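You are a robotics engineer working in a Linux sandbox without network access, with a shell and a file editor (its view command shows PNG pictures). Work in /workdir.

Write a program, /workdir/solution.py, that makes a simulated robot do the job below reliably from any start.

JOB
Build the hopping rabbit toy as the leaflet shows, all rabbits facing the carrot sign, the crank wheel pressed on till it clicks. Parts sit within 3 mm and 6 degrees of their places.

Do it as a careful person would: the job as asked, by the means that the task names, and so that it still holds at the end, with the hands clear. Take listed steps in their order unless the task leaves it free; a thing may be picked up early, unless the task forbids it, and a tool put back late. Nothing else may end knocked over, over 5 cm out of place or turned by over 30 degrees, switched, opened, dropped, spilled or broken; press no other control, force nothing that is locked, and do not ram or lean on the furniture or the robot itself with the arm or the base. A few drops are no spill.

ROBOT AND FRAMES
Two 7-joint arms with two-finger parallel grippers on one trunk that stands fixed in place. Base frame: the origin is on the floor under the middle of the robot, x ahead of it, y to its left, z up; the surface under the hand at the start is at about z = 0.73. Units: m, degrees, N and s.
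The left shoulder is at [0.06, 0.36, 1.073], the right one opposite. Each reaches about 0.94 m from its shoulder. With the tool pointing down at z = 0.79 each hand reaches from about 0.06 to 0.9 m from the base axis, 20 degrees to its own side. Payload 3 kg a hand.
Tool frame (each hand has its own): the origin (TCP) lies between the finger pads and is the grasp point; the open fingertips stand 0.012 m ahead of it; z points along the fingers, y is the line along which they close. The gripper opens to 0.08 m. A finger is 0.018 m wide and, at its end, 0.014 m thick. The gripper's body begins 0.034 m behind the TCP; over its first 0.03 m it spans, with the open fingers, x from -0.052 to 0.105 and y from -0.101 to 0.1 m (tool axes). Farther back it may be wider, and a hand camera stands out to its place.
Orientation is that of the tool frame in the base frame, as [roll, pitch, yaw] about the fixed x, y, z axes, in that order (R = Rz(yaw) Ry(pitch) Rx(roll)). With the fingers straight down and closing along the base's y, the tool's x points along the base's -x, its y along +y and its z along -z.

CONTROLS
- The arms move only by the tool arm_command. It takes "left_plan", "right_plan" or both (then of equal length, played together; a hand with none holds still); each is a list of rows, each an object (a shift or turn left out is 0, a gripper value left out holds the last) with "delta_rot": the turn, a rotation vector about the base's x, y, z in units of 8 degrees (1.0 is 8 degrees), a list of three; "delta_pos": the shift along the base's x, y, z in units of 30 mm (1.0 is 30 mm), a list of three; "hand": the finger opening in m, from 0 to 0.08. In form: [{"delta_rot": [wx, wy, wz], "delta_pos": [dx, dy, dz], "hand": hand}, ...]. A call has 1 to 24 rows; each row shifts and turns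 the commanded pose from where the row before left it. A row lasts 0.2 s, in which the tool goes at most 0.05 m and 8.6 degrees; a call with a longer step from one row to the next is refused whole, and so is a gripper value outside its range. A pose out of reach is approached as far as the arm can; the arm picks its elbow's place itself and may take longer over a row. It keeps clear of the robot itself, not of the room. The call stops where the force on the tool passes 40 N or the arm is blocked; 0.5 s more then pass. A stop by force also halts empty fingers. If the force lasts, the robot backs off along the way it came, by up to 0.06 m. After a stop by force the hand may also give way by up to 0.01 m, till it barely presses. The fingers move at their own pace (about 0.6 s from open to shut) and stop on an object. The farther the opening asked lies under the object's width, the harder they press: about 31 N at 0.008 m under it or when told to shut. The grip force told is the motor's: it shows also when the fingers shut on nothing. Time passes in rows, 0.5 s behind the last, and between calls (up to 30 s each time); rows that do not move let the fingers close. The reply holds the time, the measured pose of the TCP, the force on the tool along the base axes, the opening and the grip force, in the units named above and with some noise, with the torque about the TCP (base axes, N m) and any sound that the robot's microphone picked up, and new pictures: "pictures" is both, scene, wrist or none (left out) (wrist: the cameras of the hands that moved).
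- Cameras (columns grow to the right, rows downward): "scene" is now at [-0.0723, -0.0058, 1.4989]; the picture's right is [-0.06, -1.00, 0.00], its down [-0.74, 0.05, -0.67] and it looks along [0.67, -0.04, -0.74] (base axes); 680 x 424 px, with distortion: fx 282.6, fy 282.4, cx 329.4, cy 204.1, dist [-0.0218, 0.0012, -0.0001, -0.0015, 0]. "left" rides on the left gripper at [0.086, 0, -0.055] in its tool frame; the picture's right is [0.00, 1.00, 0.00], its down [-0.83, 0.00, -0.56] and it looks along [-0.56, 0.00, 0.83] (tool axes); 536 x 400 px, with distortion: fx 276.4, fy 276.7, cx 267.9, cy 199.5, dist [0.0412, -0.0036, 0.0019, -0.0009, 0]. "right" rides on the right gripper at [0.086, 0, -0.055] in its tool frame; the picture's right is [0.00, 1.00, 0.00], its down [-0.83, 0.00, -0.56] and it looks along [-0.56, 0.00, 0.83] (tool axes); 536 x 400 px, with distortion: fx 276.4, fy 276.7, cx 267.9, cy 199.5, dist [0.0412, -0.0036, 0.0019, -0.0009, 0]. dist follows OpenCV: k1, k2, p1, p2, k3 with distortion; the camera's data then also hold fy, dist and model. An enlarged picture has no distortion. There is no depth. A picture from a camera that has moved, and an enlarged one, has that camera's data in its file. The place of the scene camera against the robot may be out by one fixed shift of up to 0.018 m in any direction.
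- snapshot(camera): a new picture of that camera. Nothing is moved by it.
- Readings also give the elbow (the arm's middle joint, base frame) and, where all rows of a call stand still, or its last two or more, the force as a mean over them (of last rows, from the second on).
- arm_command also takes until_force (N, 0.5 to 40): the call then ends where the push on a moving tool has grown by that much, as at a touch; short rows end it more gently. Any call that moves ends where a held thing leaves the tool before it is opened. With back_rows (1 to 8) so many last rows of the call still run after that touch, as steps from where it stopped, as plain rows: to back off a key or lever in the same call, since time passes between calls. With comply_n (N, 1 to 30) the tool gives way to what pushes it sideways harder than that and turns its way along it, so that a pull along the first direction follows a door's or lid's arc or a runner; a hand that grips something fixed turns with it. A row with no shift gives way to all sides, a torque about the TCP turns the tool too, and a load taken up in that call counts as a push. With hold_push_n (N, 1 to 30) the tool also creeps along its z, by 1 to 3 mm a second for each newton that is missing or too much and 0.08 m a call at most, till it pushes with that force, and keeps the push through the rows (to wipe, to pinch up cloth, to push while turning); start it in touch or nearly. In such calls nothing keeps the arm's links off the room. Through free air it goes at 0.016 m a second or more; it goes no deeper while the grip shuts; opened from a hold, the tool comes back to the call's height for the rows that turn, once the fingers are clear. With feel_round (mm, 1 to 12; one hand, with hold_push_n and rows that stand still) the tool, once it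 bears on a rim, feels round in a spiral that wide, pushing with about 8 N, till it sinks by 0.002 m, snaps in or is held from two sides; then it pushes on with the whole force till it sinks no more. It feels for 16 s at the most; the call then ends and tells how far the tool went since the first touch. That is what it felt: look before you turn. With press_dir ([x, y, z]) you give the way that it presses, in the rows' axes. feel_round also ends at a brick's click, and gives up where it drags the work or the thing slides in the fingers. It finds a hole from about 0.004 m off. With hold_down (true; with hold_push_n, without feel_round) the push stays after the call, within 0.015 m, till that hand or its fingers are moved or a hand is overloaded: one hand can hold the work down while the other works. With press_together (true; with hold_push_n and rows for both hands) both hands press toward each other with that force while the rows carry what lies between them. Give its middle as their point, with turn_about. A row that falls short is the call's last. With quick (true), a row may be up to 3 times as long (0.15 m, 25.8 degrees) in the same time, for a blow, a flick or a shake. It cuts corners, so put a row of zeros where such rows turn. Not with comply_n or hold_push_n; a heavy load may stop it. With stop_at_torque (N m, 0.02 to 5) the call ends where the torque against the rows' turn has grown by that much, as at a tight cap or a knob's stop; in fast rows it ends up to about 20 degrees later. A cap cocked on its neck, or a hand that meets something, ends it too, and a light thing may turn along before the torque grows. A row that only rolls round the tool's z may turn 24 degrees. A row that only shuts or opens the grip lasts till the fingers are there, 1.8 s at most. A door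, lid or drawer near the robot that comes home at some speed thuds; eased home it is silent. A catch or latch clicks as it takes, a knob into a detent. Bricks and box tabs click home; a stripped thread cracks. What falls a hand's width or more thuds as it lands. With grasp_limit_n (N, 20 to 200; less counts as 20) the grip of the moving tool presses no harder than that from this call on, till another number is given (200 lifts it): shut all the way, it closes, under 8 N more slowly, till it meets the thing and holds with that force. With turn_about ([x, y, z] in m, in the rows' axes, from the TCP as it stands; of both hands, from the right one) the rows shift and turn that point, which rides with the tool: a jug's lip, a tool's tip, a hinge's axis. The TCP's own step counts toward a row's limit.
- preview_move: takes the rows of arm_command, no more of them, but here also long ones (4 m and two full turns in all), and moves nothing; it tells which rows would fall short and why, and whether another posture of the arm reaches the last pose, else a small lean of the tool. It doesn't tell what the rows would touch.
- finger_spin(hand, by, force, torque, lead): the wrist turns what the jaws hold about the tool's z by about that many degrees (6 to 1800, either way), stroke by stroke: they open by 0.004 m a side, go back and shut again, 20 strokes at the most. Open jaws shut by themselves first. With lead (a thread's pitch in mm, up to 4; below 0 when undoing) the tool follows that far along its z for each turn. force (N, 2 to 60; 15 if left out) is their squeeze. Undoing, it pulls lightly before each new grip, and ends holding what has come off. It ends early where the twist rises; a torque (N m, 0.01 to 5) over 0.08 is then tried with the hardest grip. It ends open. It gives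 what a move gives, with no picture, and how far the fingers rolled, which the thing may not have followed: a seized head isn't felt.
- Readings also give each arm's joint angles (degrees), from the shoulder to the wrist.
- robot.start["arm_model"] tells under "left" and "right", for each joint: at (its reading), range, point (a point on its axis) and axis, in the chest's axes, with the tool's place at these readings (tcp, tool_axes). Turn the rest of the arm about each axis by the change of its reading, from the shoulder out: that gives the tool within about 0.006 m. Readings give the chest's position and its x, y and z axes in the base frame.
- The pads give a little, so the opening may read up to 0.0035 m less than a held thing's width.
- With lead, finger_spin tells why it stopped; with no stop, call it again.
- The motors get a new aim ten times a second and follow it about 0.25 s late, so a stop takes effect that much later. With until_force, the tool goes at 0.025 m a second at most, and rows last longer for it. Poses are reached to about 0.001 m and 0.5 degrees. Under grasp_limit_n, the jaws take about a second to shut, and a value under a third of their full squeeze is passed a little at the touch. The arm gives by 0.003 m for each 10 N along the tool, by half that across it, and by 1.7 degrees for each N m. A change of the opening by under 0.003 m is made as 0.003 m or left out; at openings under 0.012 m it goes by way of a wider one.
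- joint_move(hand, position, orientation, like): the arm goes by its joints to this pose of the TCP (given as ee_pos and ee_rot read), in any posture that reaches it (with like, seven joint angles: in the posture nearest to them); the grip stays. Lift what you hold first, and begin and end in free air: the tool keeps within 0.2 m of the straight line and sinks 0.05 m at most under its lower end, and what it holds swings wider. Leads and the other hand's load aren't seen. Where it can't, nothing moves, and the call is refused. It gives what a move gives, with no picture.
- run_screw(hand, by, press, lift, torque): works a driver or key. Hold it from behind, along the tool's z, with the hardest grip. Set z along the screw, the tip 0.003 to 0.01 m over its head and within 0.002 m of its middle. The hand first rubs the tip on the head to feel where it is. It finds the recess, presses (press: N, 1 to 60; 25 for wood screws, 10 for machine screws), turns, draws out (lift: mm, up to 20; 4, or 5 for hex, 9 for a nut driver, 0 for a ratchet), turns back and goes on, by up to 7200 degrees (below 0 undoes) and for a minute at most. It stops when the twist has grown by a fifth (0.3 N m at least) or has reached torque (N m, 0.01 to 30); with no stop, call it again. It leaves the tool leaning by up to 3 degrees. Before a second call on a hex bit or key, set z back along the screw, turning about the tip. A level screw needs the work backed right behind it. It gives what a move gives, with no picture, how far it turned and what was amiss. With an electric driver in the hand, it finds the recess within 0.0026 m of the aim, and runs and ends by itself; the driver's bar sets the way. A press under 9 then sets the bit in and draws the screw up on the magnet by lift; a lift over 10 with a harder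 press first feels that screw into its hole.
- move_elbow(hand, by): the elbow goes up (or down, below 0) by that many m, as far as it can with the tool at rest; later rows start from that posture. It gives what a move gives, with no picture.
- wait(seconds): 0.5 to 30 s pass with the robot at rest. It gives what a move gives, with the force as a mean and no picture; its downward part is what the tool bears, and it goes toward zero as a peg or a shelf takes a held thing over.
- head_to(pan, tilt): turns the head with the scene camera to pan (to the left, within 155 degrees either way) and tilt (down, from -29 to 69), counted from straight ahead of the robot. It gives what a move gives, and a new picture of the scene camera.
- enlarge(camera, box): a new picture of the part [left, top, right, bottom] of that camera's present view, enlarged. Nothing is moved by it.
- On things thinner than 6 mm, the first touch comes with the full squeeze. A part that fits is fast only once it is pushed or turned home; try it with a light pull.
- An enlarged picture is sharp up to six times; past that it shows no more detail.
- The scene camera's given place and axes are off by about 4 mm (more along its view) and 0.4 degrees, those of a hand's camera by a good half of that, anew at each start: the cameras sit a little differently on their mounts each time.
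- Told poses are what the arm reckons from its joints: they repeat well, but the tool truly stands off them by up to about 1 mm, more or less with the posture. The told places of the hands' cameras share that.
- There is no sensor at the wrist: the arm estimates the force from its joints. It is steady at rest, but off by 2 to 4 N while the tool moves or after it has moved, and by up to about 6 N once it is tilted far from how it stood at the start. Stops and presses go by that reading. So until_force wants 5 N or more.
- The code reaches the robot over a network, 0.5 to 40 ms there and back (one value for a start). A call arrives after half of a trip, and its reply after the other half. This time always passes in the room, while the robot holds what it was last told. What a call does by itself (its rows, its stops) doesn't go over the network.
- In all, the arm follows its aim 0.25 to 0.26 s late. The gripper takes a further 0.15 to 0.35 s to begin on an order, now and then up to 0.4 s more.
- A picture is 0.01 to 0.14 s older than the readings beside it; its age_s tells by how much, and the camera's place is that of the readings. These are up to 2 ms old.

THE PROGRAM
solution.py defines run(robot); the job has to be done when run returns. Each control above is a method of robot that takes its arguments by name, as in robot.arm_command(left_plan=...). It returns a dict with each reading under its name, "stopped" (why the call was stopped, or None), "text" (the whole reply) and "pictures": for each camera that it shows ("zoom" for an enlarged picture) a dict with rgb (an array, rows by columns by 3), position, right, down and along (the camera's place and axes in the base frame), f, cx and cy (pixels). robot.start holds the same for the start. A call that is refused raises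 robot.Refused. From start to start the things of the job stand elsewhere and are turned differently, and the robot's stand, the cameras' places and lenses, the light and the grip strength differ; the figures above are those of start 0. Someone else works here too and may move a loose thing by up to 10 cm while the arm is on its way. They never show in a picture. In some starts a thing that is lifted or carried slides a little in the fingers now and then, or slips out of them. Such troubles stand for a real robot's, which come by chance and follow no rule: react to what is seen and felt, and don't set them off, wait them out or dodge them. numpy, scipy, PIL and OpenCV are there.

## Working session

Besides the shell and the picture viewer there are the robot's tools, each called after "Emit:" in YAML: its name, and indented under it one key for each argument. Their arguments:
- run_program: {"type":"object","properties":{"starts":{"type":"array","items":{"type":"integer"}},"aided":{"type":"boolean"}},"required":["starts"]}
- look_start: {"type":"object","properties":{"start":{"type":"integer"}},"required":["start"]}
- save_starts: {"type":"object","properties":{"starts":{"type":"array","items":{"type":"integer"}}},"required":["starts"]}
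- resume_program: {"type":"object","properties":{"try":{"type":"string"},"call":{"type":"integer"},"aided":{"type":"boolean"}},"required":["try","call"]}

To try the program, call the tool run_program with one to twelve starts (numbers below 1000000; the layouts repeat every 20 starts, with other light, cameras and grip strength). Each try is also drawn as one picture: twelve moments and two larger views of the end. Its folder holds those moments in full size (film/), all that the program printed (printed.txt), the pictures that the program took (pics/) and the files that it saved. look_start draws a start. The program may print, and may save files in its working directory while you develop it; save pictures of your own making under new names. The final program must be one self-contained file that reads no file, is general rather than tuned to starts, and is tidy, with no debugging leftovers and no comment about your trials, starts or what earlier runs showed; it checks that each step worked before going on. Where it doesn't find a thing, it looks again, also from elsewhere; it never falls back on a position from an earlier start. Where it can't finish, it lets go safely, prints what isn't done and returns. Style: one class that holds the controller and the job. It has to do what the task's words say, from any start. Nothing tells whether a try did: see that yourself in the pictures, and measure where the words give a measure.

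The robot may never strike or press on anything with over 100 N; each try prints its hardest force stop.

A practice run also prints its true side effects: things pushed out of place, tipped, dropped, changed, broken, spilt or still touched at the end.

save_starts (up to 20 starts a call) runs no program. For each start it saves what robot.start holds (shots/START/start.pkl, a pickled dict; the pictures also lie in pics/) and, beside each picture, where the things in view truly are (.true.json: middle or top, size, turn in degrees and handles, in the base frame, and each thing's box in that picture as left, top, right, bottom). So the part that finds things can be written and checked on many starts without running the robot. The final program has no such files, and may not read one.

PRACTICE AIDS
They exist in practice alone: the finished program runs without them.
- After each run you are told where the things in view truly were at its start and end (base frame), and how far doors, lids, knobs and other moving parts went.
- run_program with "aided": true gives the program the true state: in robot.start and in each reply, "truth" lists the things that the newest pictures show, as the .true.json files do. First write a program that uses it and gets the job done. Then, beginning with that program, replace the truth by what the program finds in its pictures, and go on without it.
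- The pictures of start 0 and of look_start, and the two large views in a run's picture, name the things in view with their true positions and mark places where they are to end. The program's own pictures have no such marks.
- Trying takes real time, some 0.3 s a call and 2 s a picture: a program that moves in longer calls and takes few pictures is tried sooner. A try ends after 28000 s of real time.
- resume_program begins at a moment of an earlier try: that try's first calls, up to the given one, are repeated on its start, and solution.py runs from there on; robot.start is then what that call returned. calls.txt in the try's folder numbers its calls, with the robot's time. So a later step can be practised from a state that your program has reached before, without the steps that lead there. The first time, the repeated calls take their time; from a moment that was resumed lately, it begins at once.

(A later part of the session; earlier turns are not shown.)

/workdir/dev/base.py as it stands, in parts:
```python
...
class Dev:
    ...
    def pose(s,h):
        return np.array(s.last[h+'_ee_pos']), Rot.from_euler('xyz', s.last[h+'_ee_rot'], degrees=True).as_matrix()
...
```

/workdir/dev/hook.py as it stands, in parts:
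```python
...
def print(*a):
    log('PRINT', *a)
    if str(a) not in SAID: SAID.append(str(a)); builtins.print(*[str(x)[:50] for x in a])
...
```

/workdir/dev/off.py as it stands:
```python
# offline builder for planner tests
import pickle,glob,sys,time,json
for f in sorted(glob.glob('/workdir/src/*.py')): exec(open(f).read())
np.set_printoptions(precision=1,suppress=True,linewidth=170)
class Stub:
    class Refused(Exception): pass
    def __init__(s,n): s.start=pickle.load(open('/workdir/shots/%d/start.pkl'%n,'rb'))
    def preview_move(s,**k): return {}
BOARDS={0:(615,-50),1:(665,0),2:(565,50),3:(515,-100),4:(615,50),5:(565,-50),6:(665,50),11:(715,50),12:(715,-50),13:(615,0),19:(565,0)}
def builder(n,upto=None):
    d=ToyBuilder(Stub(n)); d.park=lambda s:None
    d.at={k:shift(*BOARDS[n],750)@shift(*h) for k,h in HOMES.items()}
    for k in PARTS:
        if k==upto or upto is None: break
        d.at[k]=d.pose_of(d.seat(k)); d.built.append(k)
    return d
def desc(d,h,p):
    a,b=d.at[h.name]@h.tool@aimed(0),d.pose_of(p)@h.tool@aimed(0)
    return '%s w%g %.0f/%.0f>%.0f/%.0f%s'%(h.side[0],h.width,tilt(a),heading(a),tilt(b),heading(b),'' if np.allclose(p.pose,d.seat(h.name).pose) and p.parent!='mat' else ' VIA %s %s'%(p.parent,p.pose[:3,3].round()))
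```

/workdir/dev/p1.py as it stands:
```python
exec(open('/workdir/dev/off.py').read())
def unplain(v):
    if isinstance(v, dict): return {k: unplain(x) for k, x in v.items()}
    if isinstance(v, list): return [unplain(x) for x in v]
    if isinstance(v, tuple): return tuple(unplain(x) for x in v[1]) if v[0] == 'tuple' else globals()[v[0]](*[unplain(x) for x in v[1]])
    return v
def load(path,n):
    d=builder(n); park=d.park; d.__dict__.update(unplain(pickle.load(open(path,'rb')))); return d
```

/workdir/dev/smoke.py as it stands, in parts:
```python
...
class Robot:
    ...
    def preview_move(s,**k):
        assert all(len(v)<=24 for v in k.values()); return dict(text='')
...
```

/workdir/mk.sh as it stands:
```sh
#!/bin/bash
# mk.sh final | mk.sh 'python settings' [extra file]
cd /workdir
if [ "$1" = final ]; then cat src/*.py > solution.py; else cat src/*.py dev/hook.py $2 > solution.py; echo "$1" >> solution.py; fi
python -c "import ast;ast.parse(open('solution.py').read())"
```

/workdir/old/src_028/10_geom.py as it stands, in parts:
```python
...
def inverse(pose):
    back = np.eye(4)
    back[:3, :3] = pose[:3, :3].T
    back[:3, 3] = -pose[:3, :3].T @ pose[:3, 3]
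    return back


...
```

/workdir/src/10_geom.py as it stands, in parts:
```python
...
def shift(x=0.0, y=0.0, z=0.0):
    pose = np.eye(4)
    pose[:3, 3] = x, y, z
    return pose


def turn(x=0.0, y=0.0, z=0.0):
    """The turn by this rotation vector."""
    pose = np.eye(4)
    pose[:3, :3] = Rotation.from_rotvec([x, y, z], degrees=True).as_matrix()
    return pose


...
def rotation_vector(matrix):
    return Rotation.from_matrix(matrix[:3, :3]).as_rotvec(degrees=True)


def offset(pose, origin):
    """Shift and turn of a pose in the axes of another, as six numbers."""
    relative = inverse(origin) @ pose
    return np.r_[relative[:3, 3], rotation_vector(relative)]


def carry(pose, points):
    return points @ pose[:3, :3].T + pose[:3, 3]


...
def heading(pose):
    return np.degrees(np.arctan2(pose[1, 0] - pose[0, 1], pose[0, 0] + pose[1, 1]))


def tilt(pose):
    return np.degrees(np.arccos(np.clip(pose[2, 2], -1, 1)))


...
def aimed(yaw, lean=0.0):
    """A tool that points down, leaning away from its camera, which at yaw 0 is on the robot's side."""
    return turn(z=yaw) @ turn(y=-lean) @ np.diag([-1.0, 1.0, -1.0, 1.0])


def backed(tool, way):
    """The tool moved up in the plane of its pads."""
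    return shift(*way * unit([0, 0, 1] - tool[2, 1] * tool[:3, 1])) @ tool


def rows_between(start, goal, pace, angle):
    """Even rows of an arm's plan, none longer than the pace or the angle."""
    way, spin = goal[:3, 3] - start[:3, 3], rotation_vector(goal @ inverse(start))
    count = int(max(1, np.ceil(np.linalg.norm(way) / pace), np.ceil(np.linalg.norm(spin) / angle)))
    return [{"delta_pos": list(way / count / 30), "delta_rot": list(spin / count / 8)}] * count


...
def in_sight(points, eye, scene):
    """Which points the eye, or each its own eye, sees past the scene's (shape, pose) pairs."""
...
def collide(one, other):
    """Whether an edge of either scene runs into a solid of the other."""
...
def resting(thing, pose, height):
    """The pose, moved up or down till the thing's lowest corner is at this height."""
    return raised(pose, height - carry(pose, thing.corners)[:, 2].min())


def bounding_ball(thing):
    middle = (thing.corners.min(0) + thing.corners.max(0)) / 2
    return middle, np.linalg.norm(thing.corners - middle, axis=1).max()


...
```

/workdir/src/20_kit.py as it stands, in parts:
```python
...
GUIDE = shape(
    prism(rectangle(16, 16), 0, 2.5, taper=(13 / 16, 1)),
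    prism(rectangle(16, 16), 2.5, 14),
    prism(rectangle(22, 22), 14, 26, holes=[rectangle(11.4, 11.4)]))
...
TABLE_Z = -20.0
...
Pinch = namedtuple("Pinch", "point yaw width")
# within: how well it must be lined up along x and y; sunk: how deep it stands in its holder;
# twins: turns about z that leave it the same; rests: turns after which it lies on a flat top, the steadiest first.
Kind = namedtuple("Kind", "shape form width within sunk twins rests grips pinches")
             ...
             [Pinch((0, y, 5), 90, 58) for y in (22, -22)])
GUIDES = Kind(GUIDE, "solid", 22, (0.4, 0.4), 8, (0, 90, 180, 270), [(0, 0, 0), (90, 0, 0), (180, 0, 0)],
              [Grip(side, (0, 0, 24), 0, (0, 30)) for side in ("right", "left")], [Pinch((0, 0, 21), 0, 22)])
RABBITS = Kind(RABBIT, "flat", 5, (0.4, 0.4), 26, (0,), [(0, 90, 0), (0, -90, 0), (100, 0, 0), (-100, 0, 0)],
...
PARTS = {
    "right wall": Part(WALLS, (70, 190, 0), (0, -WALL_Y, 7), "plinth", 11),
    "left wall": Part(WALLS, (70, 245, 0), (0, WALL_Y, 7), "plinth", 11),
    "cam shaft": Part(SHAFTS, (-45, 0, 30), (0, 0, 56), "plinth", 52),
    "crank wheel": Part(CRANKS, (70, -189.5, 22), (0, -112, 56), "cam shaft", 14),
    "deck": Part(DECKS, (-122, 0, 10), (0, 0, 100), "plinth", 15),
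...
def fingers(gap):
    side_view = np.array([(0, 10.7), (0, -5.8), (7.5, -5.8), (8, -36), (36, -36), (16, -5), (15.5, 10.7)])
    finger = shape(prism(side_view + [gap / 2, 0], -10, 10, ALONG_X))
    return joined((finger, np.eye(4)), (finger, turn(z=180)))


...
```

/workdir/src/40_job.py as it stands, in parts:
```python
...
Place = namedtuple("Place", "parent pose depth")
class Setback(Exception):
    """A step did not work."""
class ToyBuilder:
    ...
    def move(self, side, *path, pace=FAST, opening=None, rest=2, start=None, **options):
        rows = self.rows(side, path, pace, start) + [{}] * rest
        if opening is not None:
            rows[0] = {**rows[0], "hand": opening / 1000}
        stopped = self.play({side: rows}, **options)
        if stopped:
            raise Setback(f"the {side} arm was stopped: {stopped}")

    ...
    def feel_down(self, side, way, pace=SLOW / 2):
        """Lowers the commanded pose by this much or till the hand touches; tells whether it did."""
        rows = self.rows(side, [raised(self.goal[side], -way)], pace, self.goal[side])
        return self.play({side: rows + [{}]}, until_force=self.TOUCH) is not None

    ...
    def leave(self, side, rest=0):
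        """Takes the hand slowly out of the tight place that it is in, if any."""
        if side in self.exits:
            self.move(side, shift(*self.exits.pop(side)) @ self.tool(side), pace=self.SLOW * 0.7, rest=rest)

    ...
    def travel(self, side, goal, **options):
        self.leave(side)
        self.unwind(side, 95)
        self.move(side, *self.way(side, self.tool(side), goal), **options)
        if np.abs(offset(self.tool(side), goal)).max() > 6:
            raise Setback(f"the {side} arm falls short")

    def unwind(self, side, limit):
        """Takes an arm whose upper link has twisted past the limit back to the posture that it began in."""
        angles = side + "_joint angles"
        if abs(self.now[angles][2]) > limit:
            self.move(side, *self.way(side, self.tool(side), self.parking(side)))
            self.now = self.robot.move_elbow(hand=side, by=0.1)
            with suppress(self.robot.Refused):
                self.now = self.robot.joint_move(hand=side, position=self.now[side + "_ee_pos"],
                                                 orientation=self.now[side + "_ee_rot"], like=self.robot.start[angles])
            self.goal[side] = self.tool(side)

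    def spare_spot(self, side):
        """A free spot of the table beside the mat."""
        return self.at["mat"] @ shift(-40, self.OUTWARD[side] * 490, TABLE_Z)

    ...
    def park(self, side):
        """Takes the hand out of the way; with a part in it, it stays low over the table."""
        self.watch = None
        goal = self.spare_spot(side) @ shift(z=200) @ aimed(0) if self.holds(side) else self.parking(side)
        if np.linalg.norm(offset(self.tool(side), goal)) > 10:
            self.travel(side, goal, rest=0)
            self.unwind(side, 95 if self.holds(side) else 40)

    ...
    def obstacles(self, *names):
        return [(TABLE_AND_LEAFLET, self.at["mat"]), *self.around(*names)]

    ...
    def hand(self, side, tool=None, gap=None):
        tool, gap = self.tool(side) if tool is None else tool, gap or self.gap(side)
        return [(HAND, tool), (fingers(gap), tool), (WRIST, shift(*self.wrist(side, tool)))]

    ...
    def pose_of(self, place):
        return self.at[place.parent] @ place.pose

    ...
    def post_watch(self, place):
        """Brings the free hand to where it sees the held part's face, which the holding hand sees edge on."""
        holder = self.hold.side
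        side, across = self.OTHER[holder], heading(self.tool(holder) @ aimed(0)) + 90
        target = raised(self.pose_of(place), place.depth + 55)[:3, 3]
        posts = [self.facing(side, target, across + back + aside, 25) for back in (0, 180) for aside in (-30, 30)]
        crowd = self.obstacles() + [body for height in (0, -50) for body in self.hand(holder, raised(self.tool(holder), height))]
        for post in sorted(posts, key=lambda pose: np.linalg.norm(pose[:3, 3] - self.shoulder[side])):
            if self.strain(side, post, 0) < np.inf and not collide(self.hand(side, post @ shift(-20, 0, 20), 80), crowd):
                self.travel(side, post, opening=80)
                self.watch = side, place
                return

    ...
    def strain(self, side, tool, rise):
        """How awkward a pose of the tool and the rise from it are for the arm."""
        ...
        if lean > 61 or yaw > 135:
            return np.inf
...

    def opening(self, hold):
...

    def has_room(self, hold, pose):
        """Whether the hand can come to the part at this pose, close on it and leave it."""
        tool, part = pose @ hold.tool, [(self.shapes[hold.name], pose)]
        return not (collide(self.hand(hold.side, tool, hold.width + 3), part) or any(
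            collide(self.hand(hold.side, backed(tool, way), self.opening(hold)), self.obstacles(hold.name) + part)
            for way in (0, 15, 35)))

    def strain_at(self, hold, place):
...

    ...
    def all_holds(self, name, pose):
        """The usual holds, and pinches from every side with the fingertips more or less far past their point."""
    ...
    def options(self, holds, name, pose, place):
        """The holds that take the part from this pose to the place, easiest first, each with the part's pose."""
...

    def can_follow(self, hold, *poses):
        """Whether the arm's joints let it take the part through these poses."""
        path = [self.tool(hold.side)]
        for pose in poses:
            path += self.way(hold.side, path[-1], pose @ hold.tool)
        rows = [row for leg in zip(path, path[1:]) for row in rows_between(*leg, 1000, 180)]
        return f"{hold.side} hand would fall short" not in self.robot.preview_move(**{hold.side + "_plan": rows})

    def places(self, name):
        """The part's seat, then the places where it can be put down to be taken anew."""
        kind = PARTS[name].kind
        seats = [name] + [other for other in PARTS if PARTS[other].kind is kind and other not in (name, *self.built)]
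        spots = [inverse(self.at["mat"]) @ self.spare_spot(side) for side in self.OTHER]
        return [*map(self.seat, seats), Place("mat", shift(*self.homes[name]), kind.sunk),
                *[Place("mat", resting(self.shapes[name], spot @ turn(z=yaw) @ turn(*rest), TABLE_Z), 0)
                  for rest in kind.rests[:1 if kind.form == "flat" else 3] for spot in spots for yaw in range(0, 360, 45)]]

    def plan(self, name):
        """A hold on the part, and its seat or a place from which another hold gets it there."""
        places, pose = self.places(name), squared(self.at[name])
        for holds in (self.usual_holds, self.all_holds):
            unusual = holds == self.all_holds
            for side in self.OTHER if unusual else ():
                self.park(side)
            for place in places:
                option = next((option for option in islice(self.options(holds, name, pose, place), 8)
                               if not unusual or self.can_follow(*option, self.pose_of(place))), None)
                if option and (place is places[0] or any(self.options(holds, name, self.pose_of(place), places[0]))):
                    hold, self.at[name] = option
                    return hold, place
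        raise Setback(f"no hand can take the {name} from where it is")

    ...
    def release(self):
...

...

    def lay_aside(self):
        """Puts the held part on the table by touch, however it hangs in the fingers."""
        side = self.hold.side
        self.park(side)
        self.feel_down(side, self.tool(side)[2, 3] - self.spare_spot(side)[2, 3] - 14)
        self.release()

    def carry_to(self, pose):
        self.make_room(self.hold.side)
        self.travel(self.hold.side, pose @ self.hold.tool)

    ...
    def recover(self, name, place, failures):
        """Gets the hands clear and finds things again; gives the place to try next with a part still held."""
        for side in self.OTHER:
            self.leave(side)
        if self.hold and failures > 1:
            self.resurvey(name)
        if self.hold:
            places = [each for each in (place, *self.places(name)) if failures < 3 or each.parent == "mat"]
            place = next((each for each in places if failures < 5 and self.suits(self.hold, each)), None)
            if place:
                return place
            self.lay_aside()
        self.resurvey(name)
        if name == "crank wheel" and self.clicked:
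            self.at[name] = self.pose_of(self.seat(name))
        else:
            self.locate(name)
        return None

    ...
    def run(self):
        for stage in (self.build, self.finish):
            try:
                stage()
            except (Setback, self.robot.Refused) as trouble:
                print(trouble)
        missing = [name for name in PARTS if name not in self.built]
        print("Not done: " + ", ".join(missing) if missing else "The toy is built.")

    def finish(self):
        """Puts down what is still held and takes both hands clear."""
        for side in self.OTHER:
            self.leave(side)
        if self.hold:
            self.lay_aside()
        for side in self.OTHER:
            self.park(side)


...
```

```bash
cd /workdir && python - <<'E'
import re
def sub(f,a,b,n=1):
    s=open(f).read(); assert s.count(a)==n,(a,s.count(a)); open(f,'w').write(s.replace(a,b))
G,K,J='src/10_geom.py','src/20_kit.py','src/40_job.py'
sub(G,'''def bounding_ball(thing):''','''def steady(thing, pose):
    """Whether the thing, turned like this, is broad enough not to topple."""
    size = np.ptp(carry(pose, thing.corners), axis=0)
    return size[2] < 1.3 * size[:2].min()


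def bounding_ball(thing):''')
sub(K,"[(0, 0, 0), (90, 0, 0), (180, 0, 0)]","[(0, 0, 0), (0, 90, 0), (180, 0, 0)]")
sub(K,"rests: turns after which it lies on a flat top, the steadiest first.","rests: turns after which it may lie on a flat top.")
sub(J,'''        spots = [inverse(self.at["mat"]) @ self.spare_spot(side) for side in self.OTHER]
        return [*map(self.seat, seats), Place("mat", shift(*self.homes[name]), kind.sunk),
                *[Place("mat", resting(self.shapes[name], spot @ turn(z=yaw) @ turn(*rest), TABLE_Z), 0)
                  for rest in kind.rests[:1 if kind.form == "flat" else 3] for spot in spots for yaw in range(0, 360, 45)]]
''','''        spots = [inverse(self.at["mat"]) @ self.spare_spot(side) @ turn(z=yaw) @ turn(*rest)
                 for rest in kind.rests if steady(kind.shape, turn(*rest)) for side in self.OTHER for yaw in range(0, 360, 45)]
        return [*map(self.seat, seats), Place("mat", shift(*self.homes[name]), kind.sunk),
                *[Place("mat", resting(self.shapes[name], spot, TABLE_Z), 0) for spot in spots]]
''')
sub(J,'''        self.unwind(side, 95)
        self.move(side, *self.way(side, self.tool(side), goal), **options)
        if np.abs(offset(self.tool(side), goal)).max() > 6:
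            raise Setback(f"the {side} arm falls short")
''','''        self.unwind(side, 95)
        start = self.tool(side)
        self.move(side, *self.way(side, start, goal), **options)
        if np.abs(offset(self.tool(side), goal)).max() > 6:
            self.move(side, *self.way(side, self.tool(side), start))
            raise Setback(f"the {side} arm falls short")

    def can_travel(self, side, *goals):
        """Whether the arm's joints and the other arm let the tool go to these poses in turn."""
        path = [self.tool(side)]
        for goal in goals:
            path += self.way(side, path[-1], goal)
        rows = [row for leg in zip(path, path[1:]) for row in rows_between(*leg, 1000, 180)]
        return f"{side} hand would fall short" not in self.robot.preview_move(**{side + "_plan": rows})
''')
s=open(J).read(); a=s.index('    def can_follow'); b=s.index('    def places('); open(J,'w').write(s[:a]+s[b:])
sub(J,'''                option = next((option for option in islice(self.options(holds, name, pose, place), 8)
                               if not unusual or self.can_follow(*option, self.pose_of(place))), None)
''','''                option = next(((hold, start) for hold, start in islice(self.options(holds, name, pose, place), 8) if not unusual
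                               or self.can_travel(hold.side, start @ hold.tool, self.pose_of(place) @ hold.tool)), None)
''')
sub(J,'''            if self.strain(side, post, 0) < np.inf and not collide(self.hand(side, post @ shift(-20, 0, 20), 80), crowd):
''','''            free = self.strain(side, post, 0) < np.inf and not collide(self.hand(side, post @ shift(-20, 0, 20), 80), crowd)
            if free and self.can_travel(side, post):
''')
sub(J,'''        """Whether the hand can come to the part at this pose, close on it and leave it."""
        tool, part = pose @ hold.tool, [(self.shapes[hold.name], pose)]
        return not (collide(self.hand(hold.side, tool, hold.width + 3), part) or any(
            collide(self.hand(hold.side, backed(tool, way), self.opening(hold)), self.obstacles(hold.name) + part)
            for way in (0, 15, 35)))
''','''        """Whether the hand can come to the part at this pose, see it, close on it and leave it."""
        thing, others, tool = self.shapes[hold.name], self.obstacles(hold.name), pose @ hold.tool
        if collide(self.hand(hold.side, tool, hold.width + 3), [(thing, pose)]):
            return False
        if any(collide(self.hand(hold.side, backed(tool, way), self.opening(hold)), [*others, (thing, pose)]) for way in (0, 15, 35)):
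            return False
        return in_sight(carry(pose, thing.corners), (tool @ self.mount[hold.side])[:3, 3], others).mean() > 0.25
''')
sub(J,'''    def finish(self):
        """Puts down what is still held and takes both hands clear."""
        for side in self.OTHER:
            self.leave(side)
        if self.hold:
            self.lay_aside()
        for side in self.OTHER:
            self.park(side)
''','''    def withdraw(self):
        """Takes both hands clear, a free one first."""
        for side in self.OTHER:
            self.leave(side)
        for side in sorted(self.OTHER, key=self.holds):
            self.park(side)

    def let_go(self):
        """Puts a part that is still held down by touch, however it hangs in the fingers."""
        if self.hold:
            self.feel_down(self.hold.side, self.tool(self.hold.side)[2, 3] - self.spare_spot(self.hold.side)[2, 3] - 14)
            self.release()
''')
sub(J,"for stage in (self.build, self.finish):","for stage in (self.build, self.withdraw, self.let_go, self.withdraw):")
s=open(J).read(); a=s.index('    def lay_aside'); b=s.index('    def carry_to('); open(J,'w').write(s[:a]+s[b:])
sub(J,'''            self.lay_aside()
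''','''            self.withdraw()
            self.let_go()
''')
E
cat > dev/p3.py <<'E'
exec(open('/workdir/dev/p1.py').read())
for path,n,name in (('runs/042_start4/state_353.pkl',4,'middle guide'),('runs/042_start13/state_69.pkl',13,'right wall')):
    d=load(path,n); t=time.time()
    try: h,p=d.plan(name); print(desc(d,h,p),time.time()-t)
    except Setback as e: print(e,time.time()-t)
for n in BOARDS:
    out=[]
    for name in PARTS:
        d=builder(n,name); h,p=d.plan(name); thing=d.shapes[name]
        sh=[in_sight(carry(q,thing.corners),(q@h.tool@d.mount[h.side])[:3,3],d.obstacles(name)).mean() for q in (d.at[name],d.pose_of(p))]
        out.append(desc(d,h,p).split()[0]+desc(d,h,p).split()[2]+('V' if 'VIA' in desc(d,h,p) else '')+' %.2f/%.2f'%tuple(sh))
    print(n,' | '.join(out))
E
python dev/p3.py
```

```text
no hand can take the middle guide from where it is 15.370177507400513
r w46 30/-90>60/-90 0.6399962902069092
0 l0/0>0/0 1.00/0.93 | l0/0>0/0 1.00/0.93 | l0/-90>0/-90 1.00/0.82 | r15/-90>15/-90 1.00/0.31 | l0/-90>0/-90 1.00/0.90 | r0/0>0/0 0.86/0.79 | r0/0>0/0 0.86/0.79 | r0/0>0/0 0.86/0.79 | l15/-90>15/-90 0.90/0.90 | l15/-90>15/-90 0.90/0.90 | l15/-90>15/-90 0.90/0.90 | r30/90>30/90 1.00/0.79
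1 l0/0>0/0 1.00/0.93 | l0/0>0/0 1.00/0.93 | l0/-90>0/-90 1.00/0.82 | r15/-90>15/-90 1.00/0.31 | l0/-90>0/-90 1.00/0.90 | r0/0>0/0 0.86/0.79 | r0/0>0/0 0.86/0.79 | r0/0>0/0 0.86/0.79 | l15/-90>15/-90 0.90/0.90 | l15/-90>15/-90 0.90/0.90 | l15/-90>15/-90 0.90/0.90 | r30/90>30/90 1.00/0.79
2 l0/0>0/0 1.00/0.93 | l0/0>0/0 1.00/0.93 | l0/-90>0/-90 1.00/0.82 | r15/-90>15/-90 1.00/0.31 | l0/-90>0/-90 1.00/0.90 | r0/0>0/0 0.86/0.79 | r0/0>0/0 0.86/0.79 | r0/0>0/0 0.86/0.79 | l15/-90>15/-90 0.90/0.90 | l15/-90>15/-90 0.90/0.90 | l15/-90>15/-90 0.90/0.90 | r30/90>30/90 1.00/0.79
3 l0/0>0/0 1.00/0.93 | l0/0>0/0 1.00/0.93 | l0/-90>0/-90 1.00/0.82 | r15/-90>15/-90 1.00/0.31 | l0/-90>0/-90 1.00/0.90 | r0/0>0/0 0.86/0.79 | r0/0>0/0 0.86/0.79 | r0/0>0/0 0.86/0.79 | l15/-90>15/-90 0.90/0.90 | l15/-90>15/-90 0.90/0.90 | l15/-90>15/-90 0.90/0.90 | r30/90>30/90 1.00/0.79
4 l0/0>0/0 1.00/0.93 | l0/0>0/0 1.00/0.93 | l0/-90>0/-90 1.00/0.82 | r15/-90>15/-90 1.00/0.31 | l0/-90>0/-90 1.00/0.90 | r0/0>0/0 0.86/0.79 | r0/0>0/0 0.86/0.79 | r0/0>0/0 0.86/0.79 | l15/-90>15/-90 0.90/0.90 | l15/-90>15/-90 0.90/0.90 | l15/-90>15/-90 0.90/0.90 | r30/90>30/90 1.00/0.79
5 l0/0>0/0 1.00/0.93 | l0/0>0/0 1.00/0.93 | l0/-90>0/-90 1.00/0.82 | r15/-90>15/-90 1.00/0.31 | l0/-90>0/-90 1.00/0.90 | r0/0>0/0 0.86/0.79 | r0/0>0/0 0.86/0.79 | r0/0>0/0 0.86/0.79 | l15/-90>15/-90 0.90/0.90 | l15/-90>15/-90 0.90/0.90 | l15/-90>15/-90 0.90/0.90 | r30/90>30/90 1.00/0.79
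6 l0/0>0/0 1.00/0.93 | l0/0>0/0 1.00/0.93 | l0/-90>0/-90 1.00/0.81 | r15/-90>15/-90 1.00/0.31 | l0/-90>0/-90 1.00/0.90 | l0/0>0/0 0.86/0.79 | r0/0>0/0 0.86/0.79 | r0/0>0/0 0.86/0.79 | l15/-90>15/-90 0.90/0.90 | l15/-90>15/-90 0.90/0.90 | l15/-90>15/-90 0.90/0.90 | r30/90>30/90 1.00/0.79
11 l5/0>5/0 1.00/0.93 | l0/0>0/0 1.00/0.93 | l0/-90>0/-90 1.00/0.83 | r15/-90>15/-90 1.00/0.31 | l0/-90>0/-90 1.00/0.90 | l0/0>0/0 0.86/0.79 | r15/0>15/0 0.86/0.71 | r5/0>5/0 0.86/0.79 | l15/-90>15/-90 0.90/0.90 | l15/-90>15/-90 0.90/0.90 | l15/-90>15/-90 0.90/0.90 | r30/90>30/90 1.00/0.79
12 l0/0>0/0V 1.00/0.93 | l0/0>0/0 1.00/0.93 | r0/90>0/90 0.98/0.76 | r15/-90>15/-90 1.00/0.31 | r0/90>0/90 1.00/0.90 | r5/0>5/0 0.86/0.79 | r0/0>0/0 0.86/0.79 | r0/0>0/0 0.86/0.79 | l40/-90>40/-90 0.90/0.90 | l25/-90>25/-90 0.90/0.90 | l15/-90>15/-90 0.90/0.90 | r30/90>30/90 1.00/0.79
13 l0/0>0/0 1.00/0.93 | l0/0>0/0 1.00/0.93 | l0/-90>0/-90 1.00/0.82 | r15/-90>15/-90 1.00/0.31 | l0/-90>0/-90 1.00/0.90 | r0/0>0/0 0.86/0.79 | r0/0>0/0 0.86/0.79 | r0/0>0/0 0.86/0.79 | l15/-90>15/-90 0.90/0.90 | l15/-90>15/-90 0.90/0.90 | l15/-90>15/-90 0.90/0.90 | r30/90>30/90 1.00/0.79
19 l0/0>0/0 1.00/0.93 | l0/0>0/0 1.00/0.93 | l0/-90>0/-90 1.00/0.82 | r15/-90>15/-90 1.00/0.31 | l0/-90>0/-90 1.00/0.90 | r0/0>0/0 0.86/0.79 | r0/0>0/0 0.86/0.79 | r0/0>0/0 0.86/0.79 | l15/-90>15/-90 0.90/0.90 | l15/-90>15/-90 0.90/0.90 | l15/-90>15/-90 0.90/0.90 | r30/90>30/90 1.00/0.79
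```

```bash
cd /workdir && sed -i 's/others).mean() > 0.25/others).mean() > 0.1/' src/40_job.py && cat > dev/p2.py <<'E'
exec(open('/workdir/dev/p1.py').read())
d=load('runs/042_start4/state_353.pkl',4); name='middle guide'; pose=d.at[name]
P=d.places(name)
for i,place in enumerate(P):
    a=next(d.options(d.all_holds,name,pose,place),None)
    b=next(d.options(d.all_holds,name,d.pose_of(place),P[0]),None) if a else None
    if a: print(i,place.pose[:3,3],rotation_vector(place.pose),bool(a),bool(b))
place=P[3+16+10]; q=d.pose_of(place); print(q)
for twin in GUIDES.twins:
    start=q@turn(z=twin)
    for cost,hold in d.all_holds(name,start):
        tool=start@hold.tool
        if d.strain(hold.side,tool,60)+d.strain_at(hold,P[0])<np.inf:
            seat=d.pose_of(P[0])
            hits=[k for k in d.at if k!=name and any(collide(d.hand(hold.side,backed(seat@hold.tool,w),d.opening(hold)),[(d.shapes[k],d.at[k])]) for w in (0,15,35))]
            print(twin,hold.side,cost,tilt(tool@aimed(0)).round(),'%.0f'%heading(tool@aimed(0)),d.has_room(hold,start),d.has_room(hold,seat),hits, collide(d.hand(hold.side, tool, hold.width + 3), [(GUIDE, start)]))
E
python dev/p2.py | head -60
```

```text
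21 [-40. 490.  -9.] [-69.3  69.3  69.3] True False
22 [-40. 490.  -9.] [-100.8   41.8  100.8] True False
23 [-40. 490.  -9.] [-127.3    0.   127.3] True False
24 [-40. 490.  -9.] [ 100.8   41.8 -100.8] True False
25 [-40. 490.  -9.] [ 69.3  69.3 -69.3] True False
26 [-40. 490.  -9.] [ 35.2  84.9 -35.2] True False
29 [ -40. -490.   -9.] [-69.3  69.3  69.3] True False
30 [ -40. -490.   -9.] [-100.8   41.8  100.8] True False
31 [ -40. -490.   -9.] [-127.3    0.   127.3] True False
32 [ -40. -490.   -9.] [ 100.8   41.8 -100.8] True False
33 [ -40. -490.   -9.] [ 69.3  69.3 -69.3] True False
34 [ -40. -490.   -9.] [ 35.2  84.9 -35.2] True False
[[  -0.    -1.     0.   572.4]
 [  -0.     0.     1.  -439.3]
 [  -1.     0.    -0.   741.6]
 [   0.     0.     0.     1. ]]
0 right 0 60.0 90 False True [] False
0 right 25 60.0 90 False False ['deck'] False
0 right 40 60.0 90 False False ['deck'] False
0 right 51.5 60.0 90 False False ['deck'] False
0 right 25 53.0 90 False False ['deck'] False
0 right 40 53.0 90 True False ['deck'] False
0 right 51.5 53.0 90 True False ['deck'] False
0 right 25 45.0 90 True False ['deck'] False
0 right 40 45.0 90 True False ['deck'] False
0 right 51.5 45.0 90 True False ['deck'] False
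0 right 25 38.0 90 True False ['deck'] False
0 right 40 38.0 90 True False ['deck'] False
0 right 51.5 38.0 90 True False ['deck'] False
0 right 25 30.0 90 True False ['deck'] False
0 right 40 30.0 90 True False ['deck'] False
0 right 51.5 30.0 90 True False ['deck'] False
```

```bash
cd /workdir && python - <<'E'
f='src/20_kit.py'; s=open(f).read(); a="[Pinch((0, 0, 21), 0, 22)])"; assert a in s
open(f,'w').write(s.replace(a,"[Pinch((0, 0, z), 0, 22) for z in (21, 26)])"))
E
python dev/p3.py | head -2; ls dev/*.py; cat dev/smoke.py | head -40
```

```text
l w22 15/-0>15/-90 VIA mat [-40. 490.  -9.] 7.561230659484863
r w46 30/-90>60/-90 0.36368727684020996
dev/anom.py
dev/base.py
dev/bob.py
dev/calgrid.py
dev/cat.py
dev/e1.py
dev/e2.py
dev/e3.py
dev/e4.py
dev/e5.py
dev/e6.py
dev/e7.py
dev/e8.py
dev/hook.py
dev/loc.py
dev/loc2.py
dev/m1.py
dev/m2.py
dev/m3.py
dev/m4.py
dev/m5.py
dev/m6.py
dev/m7.py
dev/m8.py
dev/m9.py
dev/meas1.py
dev/meas2.py
dev/mont.py
dev/off.py
dev/p1.py
dev/p2.py
dev/p3.py
dev/pfit.py
dev/rect.py
dev/sc.py
dev/smoke.py
dev/stats.py
dev/t1.py
dev/t2.py
dev/t3.py
dev/t4.py
dev/t5.py
dev/t6.py
dev/t7.py
dev/util.py
dev/vis.py
dev/vv.py
dev/x1.py
dev/x30.py
dev/x31.py
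dev/x40.py
dev/x41.py
dev/x42.py
dev/x43.py
dev/x50.py
dev/x51.py
dev/x60.py
dev/x61.py
dev/x62.py
dev/zoomchk.py
# smoke test: runs solution.py against a stub robot (no physics, stale pictures); catches python errors only
import pickle,sys,os,numpy as np,copy
from scipy.spatial.transform import Rotation as R
N=int(sys.argv[1]) if len(sys.argv)>1 else 0; QUICK=len(sys.argv)>2
os.makedirs('/tmp/smoke%d'%N,exist_ok=True); os.chdir('/tmp/smoke%d'%N)
G={'__name__':'sol'}; exec(compile(open('/workdir/solution.py').read(),'solution.py','exec'),G)
class Robot:
    class Refused(Exception): pass
    def __init__(s,n):
        s.start=pickle.load(open('/workdir/shots/%d/start.pkl'%n,'rb')); s.now={k:copy.copy(v) for k,v in s.start.items()}; s.now.update(stopped=None,text='',heard='snap'); s.now.pop('truth',0); s.t=0
    def arm_command(s,left_plan=(),right_plan=(),**o):
        assert 0<max(len(left_plan),len(right_plan))<=24
        s.now=dict(s.now); s.now['clock']+=0.2*max(len(left_plan),len(right_plan))+.5
        for h,plan in (('left',left_plan),('right',right_plan)):
            for r in plan:
                p=np.array(r.get('delta_pos',[0,0,0]))*.03; w=np.array(r.get('delta_rot',[0,0,0]))*8
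                assert np.linalg.norm(p)<=.05 and np.linalg.norm(w)<=8.6
                s.now[h+'_ee_pos']=list(np.add(s.now[h+'_ee_pos'],p)); s.now[h+'_ee_rot']=list((R.from_rotvec(w,degrees=True)*R.from_euler('xyz',s.now[h+'_ee_rot'],degrees=True)).as_euler('xyz',degrees=True))
                if 'hand' in r:
                    assert 0<=r['hand']<=.08
                    f=sys._getframe(); w=0
                    while f:
                        if f.f_code.co_name=='pick': w=f.f_locals['hold'].width/1000
                        f=f.f_back
                    s.now[h+'_finger_gap']=max(r['hand'],w)
        return s.now
    def wait(s,**k): return s.now
    def preview_move(s,**k):
        assert all(len(v)<=24 for v in k.values()); return dict(text='')
    def snapshot(s,camera): return dict(text='',pictures={camera:s.start['pictures'][camera]})
    def head_to(s,**k): return dict(s.now,pictures={'scene':s.start['pictures']['scene']})
    def enlarge(s,camera,box): return dict(text='',pictures={'zoom':s.start['pictures'][camera]})
real=G['fit']; calls=[0]
def fit(thing,guess,views,*a,**k):
    calls[0]+=1
    if calls[0]==1:
        t=[t for t in views and robot.start['truth'] if 'board' in t['name']][0]['centre']; real(thing,guess,views,*a,**k)
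        return G['Fit'](G['shift'](t[0]*1000,t[1]*1000,750),0.9)
    if not QUICK: real(thing,guess,views,*a,**k)
    return G['Fit'](guess,0.95 if QUICK or calls[0]%7 else 0.8)
```

```bash
cd /workdir && cat runs/*/log.txt | grep -a 'preview' | sed 's/[0-9.]\+/N/g' | sort | uniq -c | sort -rn | head; grep -rn "fall short" runs/*/printed.txt | head -5
```

```text
     22    preview every row is in reach
runs/010_start12/printed.txt:91:{'stopped': None, 'text': 'left hand would fall short: row 1, 2, 3 (row 1: the arm is stretched; short by 0.029 m and 0.0 degrees; no clear posture reaches the last pose from here)', 'left hand would fall short': 'row 1, 2, 3 (row 1: the arm is stretched; short by 0.029 m and 0.0 degrees; no clear posture reaches the last pose from here)', 'truth': [{'name': 'end wall', 'centre': [0.785, 0.14, 0.804], 'size': [0.005, 0.08, 0.108], 'yaw': -90.0, 'tilt': 0, 'foot_top_z': [0.75, 0.858]}, {'name': 'end wall', 'centre': [0.785, 0.195, 0.804], 'size': [0.005, 0.08, 0.108], 'yaw': -90.0, 'tilt': 0, 'foot_top_z': [0.75, 0.858]}, {'name': 'cam shaft', 'centre': [0.67, -0.057, 0.779], 'size': [0.05, 0.052, 0.238], 'yaw': -146.0, 'tilt': 90, 'foot_top_z': [0.754, 0.804]}, {'name': 'grass deck', 'centre': [0.593, -0.05, 0.765], 'size': [0.228, 0.058, 0.01], 'yaw': -90.0, 'tilt': 0, 'foot_top_z': [0.76, 0.77]}, {'name': 'guide block', 'centre': [0.645, -0.235, 0.763], 'size': [0.022, 0.022, 0.026], 'yaw': -90.0, 'tilt': 0, 'foot_top_z': [0.75, 0.776]}, {'name': 'white hopping rabbit', 'centre': [0.645, 0.121, 0.807], 'size': [0.045, 0.008, 0.114], 'yaw': -90.0, 'tilt': 0, 'foot_top_z': [0.75, 0.864]}, {'name': 'guide block', 'centre': [0.645, -0.29, 0.763], 'size': [0.022, 0.022, 0.026], 'yaw': -90.0, 'tilt': 0, 'foot_top_z': [0.75, 0.776]}, {'name':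 'pink hopping rabbit', 'centre': [0.645, 0.193, 0.807], 'size': [0.045, 0.008, 0.114], 'yaw': -90.0, 'tilt': 0, 'foot_top_z': [0.75, 0.864]}, {'name': 'guide block', 'centre': [0.645, -0.345, 0.763], 'size': [0.022, 0.022, 0.026], 'yaw': -90.0, 'tilt': 0, 'foot_top_z': [0.75, 0.776]}, {'name': 'yellow hopping rabbit', 'centre': [0.645, 0.265, 0.807], 'size': [0.045, 0.008, 0.114], 'yaw': -90.0, 'tilt': 0, 'foot_top_z': [0.75, 0.864]}, {'name': 'carrot sign', 'centre': [0.785, -0.34, 0.787], 'size': [0.022, 0.005, 0.074], 'yaw': -90.0, 'tilt': 0, 'foot_top_z': [0.75, 0.824]}, {'name': 'crank wheel', 'centre': [0.785, -0.259, 0.772], 'size': [0.043, 0.043, 0.039], 'yaw': 163.0, 'tilt': 90, 'foot_top_z': [0.75, 0.793]}, {'name': 'toy plinth', 'centre': [0.775, -0.05, 0.759], 'size': [0.25, 0.1, 0.018], 'yaw': -90.0, 'tilt': 0, 'foot_top_z': [0.75, 0.768]}, {'name': 'cam toy board', 'centre': [0.715, -0.05, 0.757], 'size': [0.7, 0.32, 0.054], 'yaw': -90.0, 'tilt': 0, 'foot_top_z': [0.73, 0.784]}, {'name': 'cam toy leaflet', 'centre': [1.038, -0.134, 0.863], 'size': [0.42, 0.193, 0.265], 'yaw': -88.0, 'tilt': 0, 'foot_top_z': [0.73, 0.995]}], 'pictures': {}}
runs/031_start30/printed.txt:3:{'stopped': None, 'text': 'left hand would fall short: row 2, 3 (row 2: the arm is stretched; short by 0.203 m and 0.0 degrees; another posture of the arm reaches the last pose)', 'left hand would fall short': 'row 2, 3 (row 2: the arm is stretched; short by 0.203 m and 0.0 degrees; another posture of the arm reaches the last pose)', 'truth': [{'name': 'end wall', 'centre': [0.625, -0.15, 0.811], 'size': [0.005, 0.08, 0.108], 'yaw': -90.0, 'tilt': 0, 'foot_top_z': [0.757, 0.865]}, {'name': 'end wall', 'centre': [0.635, 0.195, 0.804], 'size': [0.005, 0.08, 0.108], 'yaw': -90.0, 'tilt': 0, 'foot_top_z':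 [0.75, 0.858]}, {'name': 'cam shaft', 'centre': [0.52, -0.057, 0.779], 'size': [0.05, 0.052, 0.238], 'yaw': -146.0, 'tilt': 90, 'foot_top_z': [0.754, 0.804]}, {'name': 'grass deck', 'centre': [0.443, -0.05, 0.765], 'size': [0.228, 0.058, 0.01], 'yaw': -90.0, 'tilt': 0, 'foot_top_z': [0.76, 0.77]}, {'name': 'guide block', 'centre': [0.495, -0.235, 0.763], 'size': [0.022, 0.022, 0.026], 'yaw': -90.0, 'tilt': 0, 'foot_top_z': [0.75, 0.776]}, {'name': 'white hopping rabbit', 'centre': [0.495, 0.12, 0.807], 'size': [0.045, 0.008, 0.114], 'yaw': -90.0, 'tilt': 0, 'foot_top_z': [0.75, 0.864]}, {'name': 'guide block', 'centre': [0.495, -0.29, 0.763], 'size': [0.022, 0.022, 0.026], 'yaw': -90.0, 'tilt': 0, 'foot_top_z': [0.75, 0.776]}, {'name': 'pink hopping rabbit', 'centre': [0.495, 0.192, 0.807], 'size': [0.045, 0.008, 0.114], 'yaw': -90.0, 'tilt': 0, 'foot_top_z': [0.75, 0.864]}, {'name': 'guide block', 'centre': [0.495, -0.345, 0.763], 'size': [0.022, 0.022, 0.026], 'yaw': -90.0, 'tilt': 0, 'foot_top_z': [0.75, 0.776]}, {'name': 'yellow hopping rabbit', 'centre': [0.495, 0.264, 0.807], 'size': [0.045, 0.008, 0.114], 'yaw': -90.0, 'tilt': 0, 'foot_top_z': [0.75, 0.864]}, {'name': 'carrot sign', 'centre': [0.635, -0.34, 0.787], 'size': [0.022, 0.005, 0.074], 'yaw': -90.0, 'tilt': 0, 'foot_top_z': [0.75, 0.824]}, {'name': 'crank wheel', 'centre': [0.635, -0.26, 0.772], 'size': [0.043, 0.043, 0.039], 'yaw': 163.0, 'tilt': 90, 'foot_top_z': [0.75, 0.793]}, {'name': 'toy plinth', 'centre': [0.625, -0.05, 0.759], 'size': [0.25, 0.1, 0.018], 'yaw': -90.0, 'tilt': 0, 'foot_top_z': [0.75, 0.768]}, {'name': 'cam toy board', 'centre': [0.565, -0.05, 0.757], 'size': [0.7, 0.32, 0.054], 'yaw': -90.0, 'tilt': 0, 'foot_top_z': [0.73, 0.784]}, {'name': 'cam toy leaflet', 'centre': [0.896, -0.028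, 0.863], 'size': [0.42, 0.193, 0.265], 'yaw': -101.0, 'tilt': 0, 'foot_top_z': [0.73, 0.995]}]}
runs/034_start12/printed.txt:3:left hand would fall short: row 1 (row 1: joint 1 at its end (1 is at the shoulder); short by 0.054 m and 0.0 degrees; another posture of the arm reaches the last pose)
runs/034_start12/printed.txt:4:left hand would fall short: row 1 (row 1: joint 1 at its end (1 is at the shoulder); short by 0.066 m and 0.0 degrees; another posture of the arm reaches the last pose)
runs/034_start12/printed.txt:5:left hand would fall short: row 1 (row 1: joint 1 at its end (1 is at the shoulder); short by 0.094 m and 0.0 degrees; another posture of the arm reaches the last pose)
```

```bash
cd /workdir && ./mk.sh final && python dev/smoke.py 12 q | tail -5
```

```text
The toy is built.
```

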